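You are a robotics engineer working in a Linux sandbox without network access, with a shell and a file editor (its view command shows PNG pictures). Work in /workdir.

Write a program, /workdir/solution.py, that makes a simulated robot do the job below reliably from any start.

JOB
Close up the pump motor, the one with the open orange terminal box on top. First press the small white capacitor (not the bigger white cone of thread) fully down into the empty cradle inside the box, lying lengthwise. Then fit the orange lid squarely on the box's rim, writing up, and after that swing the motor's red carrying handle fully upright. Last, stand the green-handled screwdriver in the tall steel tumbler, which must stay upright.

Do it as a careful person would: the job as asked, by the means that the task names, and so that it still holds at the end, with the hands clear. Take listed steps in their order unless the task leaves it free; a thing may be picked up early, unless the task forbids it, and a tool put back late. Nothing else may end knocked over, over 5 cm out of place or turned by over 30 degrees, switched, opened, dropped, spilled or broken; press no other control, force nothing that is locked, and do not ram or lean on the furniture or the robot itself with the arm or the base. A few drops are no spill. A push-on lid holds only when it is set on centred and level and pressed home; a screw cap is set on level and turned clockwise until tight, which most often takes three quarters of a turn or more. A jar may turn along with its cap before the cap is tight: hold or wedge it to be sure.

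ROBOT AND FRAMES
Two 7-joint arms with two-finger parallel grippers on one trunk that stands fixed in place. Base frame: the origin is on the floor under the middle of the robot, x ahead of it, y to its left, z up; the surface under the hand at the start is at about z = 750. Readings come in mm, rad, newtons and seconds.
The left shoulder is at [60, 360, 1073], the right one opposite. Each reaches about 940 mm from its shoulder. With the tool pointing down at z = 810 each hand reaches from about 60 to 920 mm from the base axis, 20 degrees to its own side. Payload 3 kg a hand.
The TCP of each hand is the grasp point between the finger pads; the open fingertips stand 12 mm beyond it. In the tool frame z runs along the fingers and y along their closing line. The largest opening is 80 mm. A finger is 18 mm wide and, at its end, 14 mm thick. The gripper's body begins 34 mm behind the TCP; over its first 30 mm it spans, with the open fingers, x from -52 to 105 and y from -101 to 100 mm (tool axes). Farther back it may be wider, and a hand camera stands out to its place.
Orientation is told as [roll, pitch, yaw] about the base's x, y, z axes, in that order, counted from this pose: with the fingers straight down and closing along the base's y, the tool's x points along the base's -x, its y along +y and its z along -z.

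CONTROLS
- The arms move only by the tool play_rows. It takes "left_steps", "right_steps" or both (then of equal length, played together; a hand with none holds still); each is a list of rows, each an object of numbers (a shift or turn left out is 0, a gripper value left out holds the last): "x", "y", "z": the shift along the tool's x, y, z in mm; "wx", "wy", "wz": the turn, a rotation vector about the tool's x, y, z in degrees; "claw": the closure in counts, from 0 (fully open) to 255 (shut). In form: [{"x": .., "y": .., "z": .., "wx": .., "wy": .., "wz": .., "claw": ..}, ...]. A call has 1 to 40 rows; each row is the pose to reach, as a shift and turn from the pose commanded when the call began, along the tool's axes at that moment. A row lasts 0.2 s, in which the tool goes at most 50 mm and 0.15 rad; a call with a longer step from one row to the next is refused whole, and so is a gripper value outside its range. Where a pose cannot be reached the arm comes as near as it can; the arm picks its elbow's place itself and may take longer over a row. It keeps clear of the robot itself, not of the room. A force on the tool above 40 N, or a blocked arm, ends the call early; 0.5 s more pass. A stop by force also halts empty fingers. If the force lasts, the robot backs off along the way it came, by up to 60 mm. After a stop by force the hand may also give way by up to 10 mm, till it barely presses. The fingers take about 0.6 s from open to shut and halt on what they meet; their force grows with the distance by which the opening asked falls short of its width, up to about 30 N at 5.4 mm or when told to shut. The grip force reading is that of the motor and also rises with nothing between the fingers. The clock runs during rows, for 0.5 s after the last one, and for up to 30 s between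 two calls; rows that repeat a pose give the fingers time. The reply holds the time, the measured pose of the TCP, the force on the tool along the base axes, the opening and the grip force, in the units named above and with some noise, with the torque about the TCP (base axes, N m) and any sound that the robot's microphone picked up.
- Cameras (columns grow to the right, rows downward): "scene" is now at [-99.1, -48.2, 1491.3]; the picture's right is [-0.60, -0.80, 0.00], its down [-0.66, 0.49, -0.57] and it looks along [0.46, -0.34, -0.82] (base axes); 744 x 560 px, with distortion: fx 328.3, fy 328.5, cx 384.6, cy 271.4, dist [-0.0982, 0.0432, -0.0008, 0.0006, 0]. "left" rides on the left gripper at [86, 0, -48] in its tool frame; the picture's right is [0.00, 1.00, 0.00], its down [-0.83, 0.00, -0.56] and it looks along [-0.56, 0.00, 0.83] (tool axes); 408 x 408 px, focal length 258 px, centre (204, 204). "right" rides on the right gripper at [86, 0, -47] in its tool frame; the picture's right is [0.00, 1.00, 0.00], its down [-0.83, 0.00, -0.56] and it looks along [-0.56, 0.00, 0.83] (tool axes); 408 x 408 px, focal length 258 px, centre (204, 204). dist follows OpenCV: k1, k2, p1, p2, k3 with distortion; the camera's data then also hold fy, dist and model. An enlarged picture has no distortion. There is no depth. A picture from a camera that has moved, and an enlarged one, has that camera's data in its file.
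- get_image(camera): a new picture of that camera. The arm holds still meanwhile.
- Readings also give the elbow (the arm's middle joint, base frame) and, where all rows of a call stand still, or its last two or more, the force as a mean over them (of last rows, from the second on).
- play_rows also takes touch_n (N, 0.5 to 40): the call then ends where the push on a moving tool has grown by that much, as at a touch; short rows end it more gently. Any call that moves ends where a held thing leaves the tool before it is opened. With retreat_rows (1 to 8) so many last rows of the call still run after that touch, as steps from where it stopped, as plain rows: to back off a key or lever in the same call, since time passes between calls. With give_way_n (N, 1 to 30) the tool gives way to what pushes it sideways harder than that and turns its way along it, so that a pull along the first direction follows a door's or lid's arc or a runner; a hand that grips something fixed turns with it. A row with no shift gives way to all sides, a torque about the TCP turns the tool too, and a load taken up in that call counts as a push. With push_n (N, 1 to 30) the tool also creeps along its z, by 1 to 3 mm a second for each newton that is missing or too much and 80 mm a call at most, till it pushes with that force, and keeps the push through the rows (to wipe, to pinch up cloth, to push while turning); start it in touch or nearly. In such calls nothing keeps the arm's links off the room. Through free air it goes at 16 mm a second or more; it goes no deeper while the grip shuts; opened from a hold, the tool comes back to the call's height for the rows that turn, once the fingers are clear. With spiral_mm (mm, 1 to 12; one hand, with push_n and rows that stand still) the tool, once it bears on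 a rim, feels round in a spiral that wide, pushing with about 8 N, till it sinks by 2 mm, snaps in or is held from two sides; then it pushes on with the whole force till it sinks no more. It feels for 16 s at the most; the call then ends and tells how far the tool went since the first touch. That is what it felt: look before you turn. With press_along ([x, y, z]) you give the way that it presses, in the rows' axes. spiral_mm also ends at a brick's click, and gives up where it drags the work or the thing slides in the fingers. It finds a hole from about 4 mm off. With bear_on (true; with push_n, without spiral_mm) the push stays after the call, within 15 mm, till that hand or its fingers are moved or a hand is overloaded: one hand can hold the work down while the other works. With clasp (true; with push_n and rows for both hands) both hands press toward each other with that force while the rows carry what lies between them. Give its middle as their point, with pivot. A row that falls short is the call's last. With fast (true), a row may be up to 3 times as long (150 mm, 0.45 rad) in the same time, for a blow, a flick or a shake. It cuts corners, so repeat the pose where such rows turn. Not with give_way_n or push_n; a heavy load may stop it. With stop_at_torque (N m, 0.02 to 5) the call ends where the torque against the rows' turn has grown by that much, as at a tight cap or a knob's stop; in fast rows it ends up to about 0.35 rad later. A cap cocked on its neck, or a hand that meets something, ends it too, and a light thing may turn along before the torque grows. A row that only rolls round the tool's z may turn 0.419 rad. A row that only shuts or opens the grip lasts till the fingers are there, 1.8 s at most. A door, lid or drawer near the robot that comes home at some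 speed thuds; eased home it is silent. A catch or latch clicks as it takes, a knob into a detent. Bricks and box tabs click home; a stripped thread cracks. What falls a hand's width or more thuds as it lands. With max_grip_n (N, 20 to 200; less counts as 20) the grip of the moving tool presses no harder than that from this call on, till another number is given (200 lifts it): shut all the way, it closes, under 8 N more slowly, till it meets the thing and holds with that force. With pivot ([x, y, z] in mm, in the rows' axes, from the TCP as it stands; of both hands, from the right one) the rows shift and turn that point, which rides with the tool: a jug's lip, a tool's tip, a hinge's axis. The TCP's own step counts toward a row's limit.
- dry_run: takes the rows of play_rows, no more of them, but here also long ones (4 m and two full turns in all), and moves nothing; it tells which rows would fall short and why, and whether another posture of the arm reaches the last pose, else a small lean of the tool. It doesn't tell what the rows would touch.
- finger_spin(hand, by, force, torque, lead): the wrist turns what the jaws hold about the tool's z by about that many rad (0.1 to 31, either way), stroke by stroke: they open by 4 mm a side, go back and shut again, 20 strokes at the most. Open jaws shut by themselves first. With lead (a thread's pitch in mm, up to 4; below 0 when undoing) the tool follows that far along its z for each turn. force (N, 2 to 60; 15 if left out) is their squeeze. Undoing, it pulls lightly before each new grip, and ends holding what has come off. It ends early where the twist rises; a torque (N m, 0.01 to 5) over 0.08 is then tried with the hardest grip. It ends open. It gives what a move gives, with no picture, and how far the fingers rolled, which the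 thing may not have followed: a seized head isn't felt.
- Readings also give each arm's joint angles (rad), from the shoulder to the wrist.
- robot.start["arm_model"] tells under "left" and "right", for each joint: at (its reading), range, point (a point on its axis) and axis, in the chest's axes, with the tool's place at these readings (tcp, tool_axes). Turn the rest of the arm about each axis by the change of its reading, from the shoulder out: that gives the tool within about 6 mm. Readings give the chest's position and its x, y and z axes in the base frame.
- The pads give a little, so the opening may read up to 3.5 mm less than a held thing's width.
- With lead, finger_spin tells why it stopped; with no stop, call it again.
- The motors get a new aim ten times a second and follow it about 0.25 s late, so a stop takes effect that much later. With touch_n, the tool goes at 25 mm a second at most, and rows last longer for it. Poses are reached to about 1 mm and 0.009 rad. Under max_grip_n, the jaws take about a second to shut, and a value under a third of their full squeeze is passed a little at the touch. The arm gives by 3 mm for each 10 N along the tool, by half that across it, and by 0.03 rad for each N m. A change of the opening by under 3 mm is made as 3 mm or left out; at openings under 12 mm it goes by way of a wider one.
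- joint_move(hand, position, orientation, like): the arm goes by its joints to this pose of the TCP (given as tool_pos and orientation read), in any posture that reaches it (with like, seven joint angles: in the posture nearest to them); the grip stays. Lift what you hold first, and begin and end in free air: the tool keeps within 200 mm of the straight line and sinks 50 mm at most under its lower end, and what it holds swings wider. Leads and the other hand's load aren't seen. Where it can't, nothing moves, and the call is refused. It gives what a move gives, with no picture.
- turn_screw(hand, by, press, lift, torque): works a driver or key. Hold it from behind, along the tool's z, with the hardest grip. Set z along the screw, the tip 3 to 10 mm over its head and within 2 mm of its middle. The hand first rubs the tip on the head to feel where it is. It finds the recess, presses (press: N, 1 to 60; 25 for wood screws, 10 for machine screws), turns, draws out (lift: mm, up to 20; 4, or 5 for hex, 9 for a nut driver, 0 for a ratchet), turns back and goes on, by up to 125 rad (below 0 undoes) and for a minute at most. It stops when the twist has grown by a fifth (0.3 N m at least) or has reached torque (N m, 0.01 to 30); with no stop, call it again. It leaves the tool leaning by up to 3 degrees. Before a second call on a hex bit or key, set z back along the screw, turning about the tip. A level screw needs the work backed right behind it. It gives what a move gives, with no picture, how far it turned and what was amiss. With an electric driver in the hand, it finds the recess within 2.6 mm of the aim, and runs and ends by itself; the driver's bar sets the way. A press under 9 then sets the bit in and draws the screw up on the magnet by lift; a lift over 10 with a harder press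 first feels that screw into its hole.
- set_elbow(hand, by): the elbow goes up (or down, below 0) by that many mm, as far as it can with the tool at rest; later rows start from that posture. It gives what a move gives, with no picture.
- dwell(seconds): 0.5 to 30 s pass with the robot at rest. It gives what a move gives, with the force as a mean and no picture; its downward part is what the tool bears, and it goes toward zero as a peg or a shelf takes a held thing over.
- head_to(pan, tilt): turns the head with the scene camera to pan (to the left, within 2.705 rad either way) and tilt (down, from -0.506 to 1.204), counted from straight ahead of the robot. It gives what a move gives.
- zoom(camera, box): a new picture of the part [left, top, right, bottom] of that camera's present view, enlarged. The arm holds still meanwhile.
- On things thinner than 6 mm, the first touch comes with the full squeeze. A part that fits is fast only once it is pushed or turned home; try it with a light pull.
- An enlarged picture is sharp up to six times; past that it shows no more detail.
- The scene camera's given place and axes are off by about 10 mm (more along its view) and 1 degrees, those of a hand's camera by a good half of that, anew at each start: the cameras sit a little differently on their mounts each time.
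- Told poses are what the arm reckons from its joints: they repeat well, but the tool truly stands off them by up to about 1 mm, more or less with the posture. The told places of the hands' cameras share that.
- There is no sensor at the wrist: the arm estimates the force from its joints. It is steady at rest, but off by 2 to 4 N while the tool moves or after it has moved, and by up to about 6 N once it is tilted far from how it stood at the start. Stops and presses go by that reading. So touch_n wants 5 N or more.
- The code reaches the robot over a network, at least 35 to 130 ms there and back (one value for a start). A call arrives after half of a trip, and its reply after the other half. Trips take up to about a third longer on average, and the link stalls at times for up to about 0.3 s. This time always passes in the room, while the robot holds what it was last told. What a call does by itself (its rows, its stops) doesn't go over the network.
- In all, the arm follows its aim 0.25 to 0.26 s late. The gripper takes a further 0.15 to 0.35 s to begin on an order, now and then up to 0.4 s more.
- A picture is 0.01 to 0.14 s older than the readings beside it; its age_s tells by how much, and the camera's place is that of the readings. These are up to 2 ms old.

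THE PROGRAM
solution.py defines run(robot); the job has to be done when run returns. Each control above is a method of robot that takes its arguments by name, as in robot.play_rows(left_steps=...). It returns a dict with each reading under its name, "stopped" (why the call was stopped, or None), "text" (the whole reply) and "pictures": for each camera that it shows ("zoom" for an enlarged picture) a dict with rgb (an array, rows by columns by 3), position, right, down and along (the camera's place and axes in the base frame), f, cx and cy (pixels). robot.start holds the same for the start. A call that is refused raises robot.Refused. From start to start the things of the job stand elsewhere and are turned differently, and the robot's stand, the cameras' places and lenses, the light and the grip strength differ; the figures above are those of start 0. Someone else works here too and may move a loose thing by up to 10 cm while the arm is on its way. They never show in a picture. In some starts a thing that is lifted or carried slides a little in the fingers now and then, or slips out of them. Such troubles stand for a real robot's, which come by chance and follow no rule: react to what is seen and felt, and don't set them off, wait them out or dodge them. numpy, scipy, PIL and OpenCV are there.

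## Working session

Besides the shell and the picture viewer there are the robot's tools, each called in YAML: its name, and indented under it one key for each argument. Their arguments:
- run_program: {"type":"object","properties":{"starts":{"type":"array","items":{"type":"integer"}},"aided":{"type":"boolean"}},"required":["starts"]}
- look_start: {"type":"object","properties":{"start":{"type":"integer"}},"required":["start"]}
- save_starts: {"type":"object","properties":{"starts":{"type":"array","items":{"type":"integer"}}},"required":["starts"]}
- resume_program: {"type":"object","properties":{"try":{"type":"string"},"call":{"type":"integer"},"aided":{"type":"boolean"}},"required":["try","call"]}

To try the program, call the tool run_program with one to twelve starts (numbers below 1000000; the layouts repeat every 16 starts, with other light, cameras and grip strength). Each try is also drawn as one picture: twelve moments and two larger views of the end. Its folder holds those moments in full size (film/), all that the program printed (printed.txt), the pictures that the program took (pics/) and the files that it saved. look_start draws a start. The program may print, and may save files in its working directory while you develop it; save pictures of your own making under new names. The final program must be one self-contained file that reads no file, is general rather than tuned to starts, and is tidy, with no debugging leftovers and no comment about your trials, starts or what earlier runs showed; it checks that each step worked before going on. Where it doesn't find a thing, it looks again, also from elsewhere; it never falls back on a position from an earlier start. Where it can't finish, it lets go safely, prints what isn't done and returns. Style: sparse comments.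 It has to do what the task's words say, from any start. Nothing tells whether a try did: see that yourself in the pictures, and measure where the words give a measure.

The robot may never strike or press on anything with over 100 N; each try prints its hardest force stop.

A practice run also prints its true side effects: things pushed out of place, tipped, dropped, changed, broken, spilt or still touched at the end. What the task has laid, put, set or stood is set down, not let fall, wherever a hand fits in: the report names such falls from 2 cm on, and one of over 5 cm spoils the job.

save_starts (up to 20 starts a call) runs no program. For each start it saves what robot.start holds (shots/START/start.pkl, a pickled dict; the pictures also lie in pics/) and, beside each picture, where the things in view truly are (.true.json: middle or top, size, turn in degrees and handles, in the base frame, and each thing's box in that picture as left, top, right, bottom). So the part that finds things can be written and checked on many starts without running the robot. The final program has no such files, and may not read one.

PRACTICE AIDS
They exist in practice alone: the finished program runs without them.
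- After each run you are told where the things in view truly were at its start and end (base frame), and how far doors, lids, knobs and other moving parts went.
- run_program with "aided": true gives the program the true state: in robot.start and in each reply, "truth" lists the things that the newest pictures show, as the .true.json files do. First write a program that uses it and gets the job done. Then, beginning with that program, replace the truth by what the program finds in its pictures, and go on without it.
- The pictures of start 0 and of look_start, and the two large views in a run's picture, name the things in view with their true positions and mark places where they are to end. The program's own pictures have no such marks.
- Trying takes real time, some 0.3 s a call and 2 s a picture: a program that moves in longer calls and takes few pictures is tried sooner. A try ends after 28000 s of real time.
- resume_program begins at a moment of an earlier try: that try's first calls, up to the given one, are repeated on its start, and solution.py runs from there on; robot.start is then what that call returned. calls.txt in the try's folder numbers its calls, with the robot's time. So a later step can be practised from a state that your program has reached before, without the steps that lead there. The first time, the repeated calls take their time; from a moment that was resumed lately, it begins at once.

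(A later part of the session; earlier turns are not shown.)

View /workdir/pics/v.png

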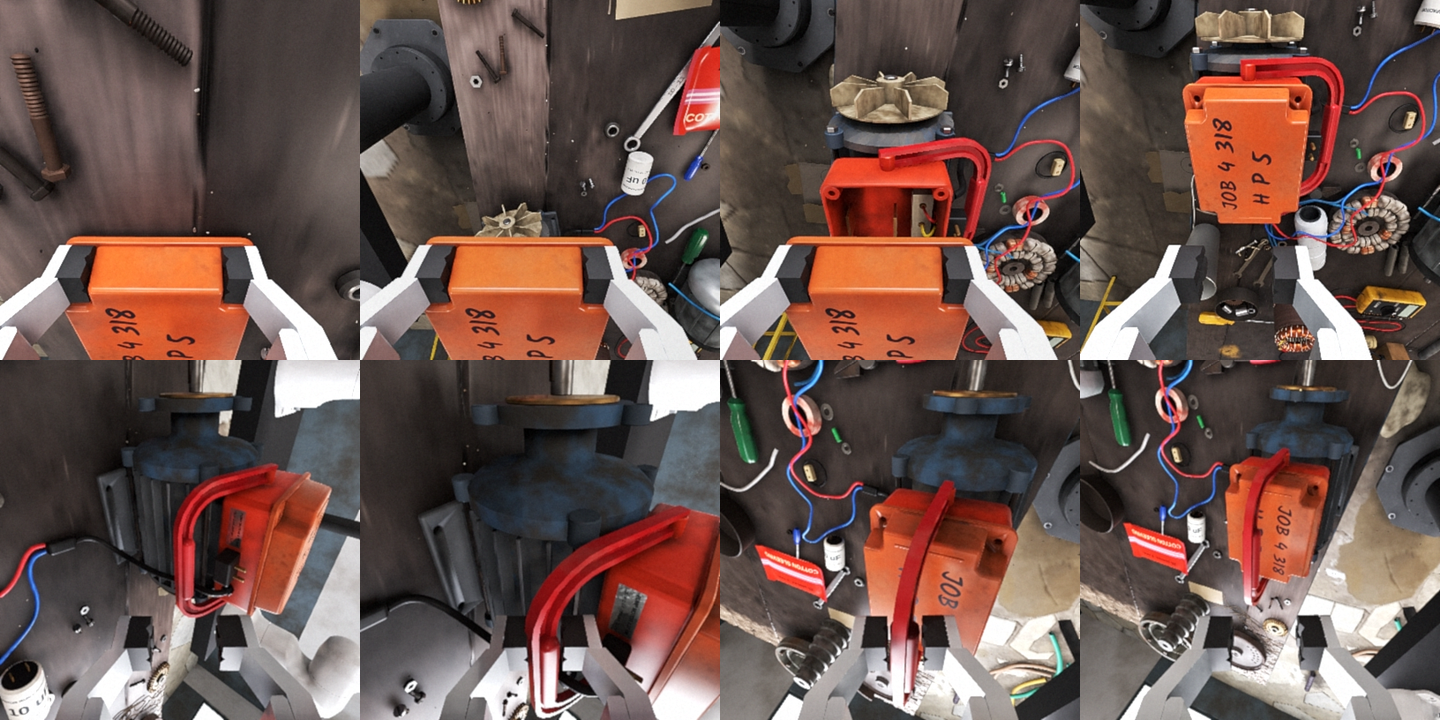

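```bash
cd /workdir; ls; ls dev runs shots; cat dev/base.py dev/base2.py dev/kin.py dev/geo.py
```

```text
dev
pics
runs
shots
solution.py
start0
tab.py
dev:
base.py
base2.py
cal0.py
geo.py
kin.py
mont.py
t.py

runs:
002_start0
003_start2
004_start0
005_start0
006_start10
007_start10
008_start10
009_start12
010_start12

shots:
0
1
10
11
12
13
14
15
2
3
4
5
6
7
8
9
import numpy as np, cv2, math, pickle
from scipy.spatial.transform import Rotation as Rot
R0=np.diag([-1.,1.,-1.])
def rpy2R(o): return Rot.from_euler('xyz',o).as_matrix()@R0
def R2rpy(R): return Rot.from_matrix(R@R0.T).as_euler('xyz')
def Rz(d): return Rot.from_euler('z',d,degrees=True).as_matrix()
def Ry(d): return Rot.from_euler('y',d,degrees=True).as_matrix()
def Rx(d): return Rot.from_euler('x',d,degrees=True).as_matrix()
def down(yaw,pitch=0,roll=0): return Rz(yaw)@Ry(pitch)@Rx(roll)@R0
class B:
    def __init__(s,robot):
        s.r=robot; s.last=robot.start; s.n=0
    def pose(s,h):
        return np.array(s.last[h+'_tool_pos'],float), rpy2R(s.last[h+'_orientation'])
    def upd(s,r):
        if 'left_tool_pos' in r: s.last=r
        return r
    def rows(s,h,p,R,step=35,ang=0.12,claw=None):
        p0,Ra=s.pose(h)
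        d=Ra.T@(np.array(p,float)-p0); w=Rot.from_matrix(Ra.T@R).as_rotvec()
        n=max(1,int(math.ceil(max(np.linalg.norm(d)/step,np.linalg.norm(w)/ang))))
        out=[]
        for i in range(1,n+1):
            a=d*i/n; b=np.degrees(w*i/n)
            row=dict(x=a[0],y=a[1],z=a[2],wx=b[0],wy=b[1],wz=b[2])
            row={k:float(v) for k,v in row.items()}
            if claw is not None: row['claw']=claw
            out.append(row)
        return out
    def move(s,h,p,R=None,step=35,ang=0.12,claw=None,**kw):
        if R is None: R=s.pose(h)[1]
        while True:
            rows=s.rows(h,p,R,step,ang,claw)
            r=s.upd(s.r.play_rows(**{h+'_steps':rows[:40]},**kw))
            if len(rows)<=40 or r['stopped']: break
        q,Q=s.pose(h)
        print(h,'move',np.round(p,1),'->',q,'angerr %.2f'%np.degrees(Rot.from_matrix(Q.T@R).magnitude()),r['stopped'],r[h+'_force'],r[h+'_opening'],r[h+'_joint angles'])
        return r
    def grip(s,h,c,**kw):
        r=s.upd(s.r.play_rows(**{h+'_steps':[{'claw':c}]},**kw))
        print(h,'grip',c,r[h+'_opening'],r[h+'_grip_force'],r[h+'_force'],r['stopped'])
        return r
    def pic(s,c,name=None,box=None):
        r=s.r.zoom(camera=c,box=box) if box is not None else s.r.get_image(camera=c)
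        p=r['pictures']['zoom' if box is not None else c]
        if name:
            pickle.dump(dict(p,truth=r.get('truth')),open(name+'.pkl','wb')); cv2.imwrite(name+'.png',p['rgb'][:,:,::-1])
        return p
    def truth(s):
        T={}
        t=s.r.start['truth']
        return t
CAMP=np.array([86,0,-48.]); CAMA=np.array([-0.5623,0,0.827])
def lookpose(t,dist,yaw,tilt):
    # tilt: angle of the view from the vertical, forward positive
    R=down(yaw,34.2-tilt)
    a=R@CAMA
    return np.array(t,float)-a*dist-R@CAMP,R
def T(r,name):
    for t in r.get('truth') or []:
        if t['name']==name: return t
def show(b,name,cam='scene'):
    r=b.r.get_image(camera=cam); t=T(r,name); print('TRUTH',{k:v for k,v in t.items() if k not in('box','size')} if t else None); return t
def cl(w): return int(round(255*(1-w/80)))
class B2(B):
    def __init__(s,robot):
        B.__init__(s,robot); s.cmd={h:B.pose(s,h) for h in('left','right')}; s.verbose=False
    def meas(s,h): return B.pose(s,h)
    def pose(s,h): return s.cmd[h]
    def move(s,h,p,R=None,step=35,ang=0.12,claw=None,tag=None,hold=0,**kw):
        if R is None: R=s.pose(h)[1]
        p=np.array(p,float); p0,Ra=s.cmd[h]
        rows=s.rows(h,p,R,step,ang,claw); rows+=[rows[-1]]*hold
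        r=s.upd(s.r.play_rows(**{h+'_steps':rows},**kw))
        q,Q=s.meas(h)
        if r['stopped'] or np.linalg.norm(q-p)>5:
            d=p-p0; t=np.clip((q-p0)@d/max(d@d,1e-9),0,1)
            s.cmd[h]=(p0+t*d,Ra@Rot.from_rotvec(t*Rot.from_matrix(Ra.T@R).as_rotvec()).as_matrix())
            if np.linalg.norm(s.cmd[h][0]-q)>5: s.cmd[h]=(q,Q)
        else: s.cmd[h]=(p,R)
        snd=[l for l in r['text'].split('\n') if not l.startswith(('left','right','time','chest','head','truth','stopped'))]
        if tag or r['stopped'] or snd or np.linalg.norm(q-p)>3:
            print(tag,q,'err',np.round(q-p,1),np.round(np.degrees(Rot.from_matrix(Q@R.T).as_rotvec()),2),(r['stopped'] or '')[:60],r[h+'_force'],r[h+'_opening'],str(snd)[:150])
        return r
    def settle(s,h,p,R,n=2,tag=None):
        for k in range(n):
            q,Q=s.meas(h); c,C=s.cmd[h]
            s.move(h,c+p-q,R@Q.T@C); q,Q=s.meas(h)
            if tag: print(tag,'settle',np.round(q-p,1),np.round(np.degrees(Rot.from_matrix(Q@R.T).as_rotvec()),2))
import numpy as np, math
from scipy.spatial.transform import Rotation as Rot
def skew(a): return np.array([[0,-a[2],a[1]],[a[2],0,-a[0]],[-a[1],a[0],0]])
def rotvec(R):
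    v=np.array([R[2,1]-R[1,2],R[0,2]-R[2,0],R[1,0]-R[0,1]])/2
    s=math.sqrt(v@v); c=(R[0,0]+R[1,1]+R[2,2]-1)/2
    if s<1e-6 and c<0: return Rot.from_matrix(R).as_rotvec()
    return v*(math.atan2(s,c)/s) if s>1e-9 else v
class Kin:
    def __init__(s,start,h):
        m=start['arm_model'][h]; c=np.array(start['chest position'])
        s.at=np.array(m['at']); s.lo,s.hi=np.array(m['range']).T
        s.P=np.array(m['point'])+c; s.A=np.array(m['axis']); s.A/=np.linalg.norm(s.A,axis=1)[:,None]
        s.K=[skew(a) for a in s.A]; s.K2=[k@k for k in s.K]
        s.tcp=np.array(m['tcp'])+c; s.R=Rot.from_matrix(np.array(m['tool_axes']).T).as_matrix()
    def fk(s,q):
        R=np.eye(3); t=np.zeros(3); P=np.empty((7,3)); A=np.empty((7,3))
        for i in range(7):
            P[i]=R@s.P[i]+t; A[i]=R@s.A[i]
            d=q[i]-s.at[i]
            R=R@(np.eye(3)+math.sin(d)*s.K[i]+(1-math.cos(d))*s.K2[i]); t=P[i]-R@s.P[i]
        return R@s.tcp+t,R@s.R,P,A
    def ik(s,p,R,q,it=60,margin=0.05,rest=None):
        q=np.array(q,float); lo=s.lo+margin; hi=s.hi-margin; lo[3]=0.55
        for k in range(it):
            x,Q,P,A=s.fk(q)
            e=np.r_[(p-x)/300,rotvec(R@Q.T)]; n=np.linalg.norm(e)
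            if n<1e-3 and (rest is None or k>15): break
            if n>0.4: e*=0.4/n
            J=np.vstack([np.cross(A,x-P).T/300,A.T])
            for _ in range(2):
                Ji=J.T@np.linalg.inv(J@J.T+(2e-4+0.02*min(n,0.4))*np.eye(6))
                d=Ji@e
                if rest is not None and k<=15: d+=(np.eye(7)-Ji@J)@(rest-q)*0.2
                out=(q+d<lo)|(q+d>hi)
                if not out.any(): break
                dd=np.where(out,np.clip(q+d,lo,hi)-q,0); e=e-J@dd; q=q+dd; J[:,out]=0
            q=np.clip(q+d,lo,hi)
        return q,n
import numpy as np, cv2, pickle, json
def load(f):
    if f.endswith('.pkl'): return pickle.load(open(f,'rb'))
    d=json.load(open(f.replace('.png','.json'))); d={k:(np.array(v) if isinstance(v,list) else v) for k,v in d.items()}
    d['rgb']=cv2.imread(f)[:,:,::-1].copy(); return d
def proj(p,X):
    X=np.asarray(X,float)-p['position']
    z=X@p['along']; x=X@p['right']/z; y=X@p['down']/z
    if p.get('dist') is not None:
        k1,k2,p1,p2,k3=p['dist']; r2=x*x+y*y; g=1+k1*r2+k2*r2*r2+k3*r2**3
        x,y=x*g+2*p1*x*y+p2*(r2+2*x*x), y*g+p1*(r2+2*y*y)+2*p2*x*y
    return np.stack([p['cx']+p['f']*x,p['cy']+p.get('fy',p['f'])*y],-1)
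def ray(p,uv):
    uv=np.asarray(uv,float)
    return p['along']+((uv[...,:1]-p['cx'])/p['f'])*p['right']+((uv[...,1:]-p['cy'])/p['f'])*p['down']
def hit(p,uv,z):
    d=ray(p,uv); return p['position']+d*((z-p['position'][2])/d[...,2:])
def tri(ps,uvs):
    A=np.zeros((3,3));b=np.zeros(3)
    for p,uv in zip(ps,uvs):
        d=ray(p,uv); d/=np.linalg.norm(d); M=np.eye(3)-np.outer(d,d); A+=M; b+=M@p['position']
    X=np.linalg.solve(A,b); return X,[np.round(proj(p,X)-uv,1) for p,uv in zip(ps,uvs)]
def ortho(p,c,yaw,hw,hh,s=5,grid=10):
    a=np.radians(yaw); ex=np.array([np.cos(a),np.sin(a),0]); ey=np.array([-np.sin(a),np.cos(a),0])
    u,v=np.meshgrid(np.arange(-hw*s,hw*s+1)/s,-np.arange(-hh*s,hh*s+1)/s)
    X=np.array(c)+u[...,None]*ex+v[...,None]*ey
    uv=proj(p,X).astype(np.float32)
    im=cv2.remap(p['rgb'][:,:,::-1],uv[...,0],uv[...,1],cv2.INTER_CUBIC)
    if grid:
        o=im.copy()
        for g in range(-(hw//grid)*grid,hw+1,grid):
            cv2.line(o,(int((g+hw)*s),0),(int((g+hw)*s),9999),(0,255,0) if g else (255,255,0),1); cv2.putText(im,str(g),(int((g+hw)*s)+1,10),0,0.35,(255,255,255),1)
        for g in range(-(hh//grid)*grid,hh+1,grid):
            cv2.line(o,(0,int((hh-g)*s)),(9999,int((hh-g)*s)),(0,255,0) if g else (255,255,0),1); cv2.putText(im,str(g),(0,int((hh-g)*s)-2),0,0.35,(255,255,255),1)
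        im=cv2.addWeighted(im,0.7,o,0.3,0)
    return im
```

```bash
cd /workdir; cat dev/cal0.py; cat dev/mont.py; cat tab.py; cat solution.py | tail -120
```

```text
import sys; sys.path.insert(0,'/workdir/dev')
from geo import *
from scipy.optimize import least_squares
from scipy.spatial.transform import Rotation as Rot
from scipy.ndimage import gaussian_filter
def Rzd(d): return Rot.from_euler('z',d,degrees=True).as_matrix()
def toolR(p,Rt): return Rt
def corr(p,m):
    # m in the axes of the tool
    Rt=p['Rt']; Q=Rt@Rot.from_rotvec(np.radians(m[3:6])).as_matrix()@Rt.T
    return dict(p,position=p['position']+Rt@m[:3],right=Q@p['right'],down=Q@p['down'],along=Q@p['along'])
def holeat(p,X,rad=9):
    s=5; im=ortho(p,X,0,rad+5,rad+5,s,0).astype(np.float32); g=np.log(im[...,2]+15)
    y,x=np.mgrid[-22:23,-22:23]/s; r=np.hypot(x,y)
    k=np.clip((2.1-r)*s+0.5,0,1); ring=np.clip((4.2-r)*s+.5,0,1)-k; k=ring/ring.sum()-k/k.sum()
    c=cv2.filter2D(g,-1,k.astype(np.float32)); 
    red=(im[...,2]>1.5*im[...,1])&(im[...,2]>80); c=c*(cv2.filter2D(red.astype(np.float32),-1,(ring/ring.sum()).astype(np.float32))>0.9)
    d=c[25:-25,25:-25]; i,j=np.array(np.unravel_index(d.argmax(),d.shape))+25; n=(rad+5)*s
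    f=lambda a,b,d:(a-d)/(2*(a-2*b+d))
    return proj(p,X+np.array([(j+f(*c[i,j-1:j+2])-n)/s,-(i+f(*c[i-1:i+2,j])-n)/s,0]))
if __name__=='__main__':
    D='runs/006_start10/'; R0=np.diag([-1.,1,-1])
    def ld(n,full):
        p=load(D+n+'.pkl'); f=load(D+full+'.pkl'); 
        C=np.array([f['right'],f['down'],f['along']]).T; C0=np.array([[0,1,0],[-.827,0,-.5623],[-.5623,0,.827]]).T
        p['Rt']=C@C0.T; return p
    ps=[ld('calz%d'%k,'cal%d'%k) for k in range(6)]
    c=np.array([479,-129,902.]); sg=np.array([[1,1],[1,-1],[-1,-1],[-1,1]])
    H=lambda b,a,bb: b[:3]+np.c_[sg*[a,bb],np.zeros(4)]@Rzd(b[3]).T
    obs=[np.array([holeat(p,X,13) for X in H(np.r_[c,-79],48,36)]) for p in ps]
    def res(x): return np.r_[np.concatenate([(proj(corr(p,x[:6]),H(x[6:10],x[10],x[11]))-o).ravel() for p,o in zip(ps,obs)]),x[:3]/20,x[3:6]/2,(x[8]-902)*5]
    r=least_squares(res,np.r_[np.zeros(6),c,-79,48,36],loss='soft_l1'); print(np.round(r.x,2),np.round(r.fun[:-7].reshape(6,8),1))
    print(np.round(np.sqrt(np.diag(np.linalg.inv(r.jac.T@r.jac)))*0.4,2))
    m=r.x[:6]
    p=load(D+'lidtop.pkl'); p['Rt']=Rzd(-92)@Rot.from_euler('y',29.2,degrees=True).as_matrix()@R0
    a=ortho(corr(p,m),[485,49,777],-92,60,48,7)
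    b=ortho(corr(ld('lo0','lo0'),m),[485,49,777],-92,60,48,7)
    d=ortho(corr(ps[0],m),r.x[6:9],r.x[9],60,48,7); e=ortho(corr(ps[5],m),r.x[6:9],r.x[9],60,48,7)
    cv2.imwrite('pics/v.png',np.vstack([np.hstack([a,b]),np.hstack([d,e])]))
import sys
from PIL import Image
out=sys.argv[1]; cols=int(sys.argv[2]); sz=int(sys.argv[3]); fs=sys.argv[4:]
ims=[Image.open(f).convert('RGB') for f in fs]
ims=[i.resize((sz,int(sz*i.height/i.width)),Image.LANCZOS) for i in ims]
H=max(i.height for i in ims)
M=Image.new('RGB',(sz*cols,H*((len(ims)+cols-1)//cols)))
for k,i in enumerate(ims): M.paste(i,((k%cols)*sz,(k//cols)*H))
M.save(out)
import json,pickle,sys
names=['new capacitor','capacitor cradle','terminal box lid','terminal box rim','carrying handle','green screwdriver','steel tumbler','white thread cone','motor fan']
allnames=set()
T={}
for s in range(16):
    th={}
    for c in ['scene','left','right']:
        for t in json.load(open(f'shots/{s}/pics/000_{c}.true.json'))['things']:
            th.setdefault(t['name'],t); allnames.add(t['name'])
    T[s]=th
for n in names:
    print(n)
    for s in range(16):
        t=T[s].get(n)
        print('  ',s,{k:v for k,v in t.items() if k not in('name','box','moves')} if t else None)
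print(allnames)
for s in range(16):
    d=pickle.load(open(f'shots/{s}/start.pkl','rb'))
    print(s,d['left_tool_pos'],d['right_tool_pos'],d['head pan, tilt'],d['chest position'],d['pictures']['scene']['position'],d['pictures']['scene']['f'],d['pictures']['left']['f'],d['pictures']['right']['f'])
        if 'left_tool_pos' in r: s.last=r
        return r
    def rows(s,h,p,R,step=35,ang=0.12,claw=None):
        p0,Ra=s.pose(h)
        d=Ra.T@(np.array(p,float)-p0); w=Rot.from_matrix(Ra.T@R).as_rotvec()
        n=max(1,int(math.ceil(max(np.linalg.norm(d)/step,np.linalg.norm(w)/ang))))
        out=[]
        for i in range(1,n+1):
            a=d*i/n; b=np.degrees(w*i/n)
            row=dict(x=a[0],y=a[1],z=a[2],wx=b[0],wy=b[1],wz=b[2])
            row={k:float(v) for k,v in row.items()}
            if claw is not None: row['claw']=claw
            out.append(row)
        return out
    def move(s,h,p,R=None,step=35,ang=0.12,claw=None,**kw):
        if R is None: R=s.pose(h)[1]
        while True:
            rows=s.rows(h,p,R,step,ang,claw)
            r=s.upd(s.r.play_rows(**{h+'_steps':rows[:40]},**kw))
            if len(rows)<=40 or r['stopped']: break
        q,Q=s.pose(h)
        print(h,'move',np.round(p,1),'->',q,'angerr %.2f'%np.degrees(Rot.from_matrix(Q.T@R).magnitude()),r['stopped'],r[h+'_force'],r[h+'_opening'],r[h+'_joint angles'])
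        return r
    def grip(s,h,c,**kw):
        r=s.upd(s.r.play_rows(**{h+'_steps':[{'claw':c}]},**kw))
        print(h,'grip',c,r[h+'_opening'],r[h+'_grip_force'],r[h+'_force'],r['stopped'])
        return r
    def pic(s,c,name=None,box=None):
        r=s.r.zoom(camera=c,box=box) if box is not None else s.r.get_image(camera=c)
        p=r['pictures']['zoom' if box is not None else c]
        if name:
            pickle.dump(dict(p,truth=r.get('truth')),open(name+'.pkl','wb')); cv2.imwrite(name+'.png',p['rgb'][:,:,::-1])
        return p
    def truth(s):
        T={}
        t=s.r.start['truth']
        return t
CAMP=np.array([86,0,-48.]); CAMA=np.array([-0.5623,0,0.827])
def lookpose(t,dist,yaw,tilt):
    # tilt: angle of the view from the vertical, forward positive
    R=down(yaw,34.2-tilt)
    a=R@CAMA
    return np.array(t,float)-a*dist-R@CAMP,R
def T(r,name):
    for t in r.get('truth') or []:
        if t['name']==name: return t
def show(b,name,cam='scene'):
    r=b.r.get_image(camera=cam); t=T(r,name); print('TRUTH',{k:v for k,v in t.items() if k not in('box','size')} if t else None); return t
def cl(w): return int(round(255*(1-w/80)))
class B2(B):
    def __init__(s,robot):
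        B.__init__(s,robot); s.cmd={h:B.pose(s,h) for h in('left','right')}; s.verbose=False
    def meas(s,h): return B.pose(s,h)
    def pose(s,h): return s.cmd[h]
    def move(s,h,p,R=None,step=35,ang=0.12,claw=None,tag=None,hold=0,**kw):
        if R is None: R=s.pose(h)[1]
        p=np.array(p,float); p0,Ra=s.cmd[h]
        rows=s.rows(h,p,R,step,ang,claw); rows+=[rows[-1]]*hold
        r=s.upd(s.r.play_rows(**{h+'_steps':rows},**kw))
        q,Q=s.meas(h)
        if r['stopped'] or np.linalg.norm(q-p)>5:
            d=p-p0; t=np.clip((q-p0)@d/max(d@d,1e-9),0,1)
            s.cmd[h]=(p0+t*d,Ra@Rot.from_rotvec(t*Rot.from_matrix(Ra.T@R).as_rotvec()).as_matrix())
            if np.linalg.norm(s.cmd[h][0]-q)>5: s.cmd[h]=(q,Q)
        else: s.cmd[h]=(p,R)
        snd=[l for l in r['text'].split('\n') if not l.startswith(('left','right','time','chest','head','truth','stopped'))]
        if tag or r['stopped'] or snd or np.linalg.norm(q-p)>3:
            print(tag,q,'err',np.round(q-p,1),np.round(np.degrees(Rot.from_matrix(Q@R.T).as_rotvec()),2),(r['stopped'] or '')[:60],r[h+'_force'],r[h+'_opening'],str(snd)[:150])
        return r
    def settle(s,h,p,R,n=2,tag=None):
        for k in range(n):
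            q,Q=s.meas(h); c,C=s.cmd[h]
            s.move(h,c+p-q,R@Q.T@C); q,Q=s.meas(h)
            if tag: print(tag,'settle',np.round(q-p,1),np.round(np.degrees(Rot.from_matrix(Q@R.T).as_rotvec()),2))
def run(robot):
    b=B2(robot); h='left'; s=robot.start
    def st(n='terminal box lid'):
        t=T(robot.get_image(camera=h),n); return t and [t.get(k) for k in('centre','yaw','tilt','foot_top_z','now')]
    c=T(s,'terminal box lid'); C=np.array(c['centre']); y=c['yaw']; C[2]=777
    b.move('right',[445,-520,1150],down(0))
    b.move(h,C+[0,0,200],down(0),claw=255)
    b.move(h,C+[0,0,200],down(45))
    for name,R,pt in [('roll30',down(0)@Rx(30),None),('roll45',down(0)@Rx(45),None),('p50',Rz(90)@Ry(50)@R0,[-30,0,-45]),('p70',Rz(90)@Ry(70)@R0,[-30,0,-45])]:
        if pt is None: pt=[0,100*np.sign(-R[2,1]),-34]
        P=C-R@pt
        b.move(h,P+[0,0,150],R); b.move(h,P+[0,0,45],R)
        b.move(h,P+[0,0,-15],R,step=4,touch_n=6)
        q,Q=b.meas(h); print('HULL',name,'support %.1f'%(q[2]-777),'dir',np.round(-Q[2],3),b.last['left_joint angles'])
        b.move(h,P+[0,0,150],R)
    b.move(h,C+[0,0,200],down(0)); c=st(); C[:2]=c[0][:2]; y=c[1]
    rim=np.array(T(s,'terminal box rim')['top']); Rb=Rz(-79.2); U,V,Z=Rb.T
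    R=down(y); P=C+R[:,0]*48
    b.move(h,P+[0,0,200],R); b.move(h,P+R[:,0]*3+[0,0,25],R,claw=cl(66))
    b.move(h,P+R[:,0]*3+[0,0,-7],R,step=3,touch_n=6); b.move(h,P+[0,0,-7],R,step=2); b.grip(h,255); b.pic(h,'t0')
    b.move(h,P+[0,0,220],R); print('P',st()); b.pic(h,'t1')
    R=down(-79.2); P=rim+R[:,0]*48+[0,0,20]
    b.move(h,P+[0,0,40],R); print('P',st()); b.pic(h,'t2')
    for off in (V*4,U*4,V*2,V*0):
        b.move(h,P+off+[0,0,8],R)
        b.move(h,P+off+[0,0,-8],R,step=2,touch_n=6); print('P',np.round(off),st())
        if off.any(): b.move(h,P+off+[0,0,8],R)
    b.grip(h,cl(66)); print('P',st()); b.move(h,P+[0,0,40],R)
    b.move(h,rim+[0,0,50],R,claw=cl(30),hold=2)
    r=b.move(h,rim+[0,0,25],R,step=2,touch_n=25,tag='P press'); print('P',st())
    b.move(h,rim+[0,0,120],R,claw=cl(30)); b.pic(h,'t3')
    b.move(h,[450,300,1150],down(0),claw=0); h='right'
    def hp(ang,a,back=0,u=26):
        an=np.radians(ang); aa=np.radians(a)
        zt=-np.sin(aa)*V-np.cos(aa)*Z; yt=-(np.cos(aa)*V-np.sin(aa)*Z)
        return rim+u*U+79*np.sin(an)*V+(79*np.cos(an)-19)*Z-back*zt, np.c_[np.cross(yt,zt),yt,zt]
    b.move(h,rim+[80,-50,150],down(100),claw=cl(30))
    b.move(h,*hp(110,52,80),tag='P pre'); b.pic(h,'h0')
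    b.move(h,*hp(110,52,25)); r=b.move(h,*hp(110,52,3),step=3,touch_n=6,tag='P in'); b.pic(h,'h1'); print(r['right_joint angles'])
    if not r['stopped']:
        b.grip(h,255); b.pic(h,'h2')
        for ang in range(100,-11,-10):
            r=b.move(h,*hp(ang,52-(110-ang)*0.6,3),step=4); print('H',ang,r['right_force'],r['right_opening'],st('carrying handle')[-1])
            if r['stopped'] or np.linalg.norm(r['right_force'])>25: break
        b.pic(h,'h3'); b.grip(h,cl(30))
    p,R=b.cmd[h]; b.move(h,p-R[:,2]*80,R); print('P',st('carrying handle')); b.pic(h,'h4')
```

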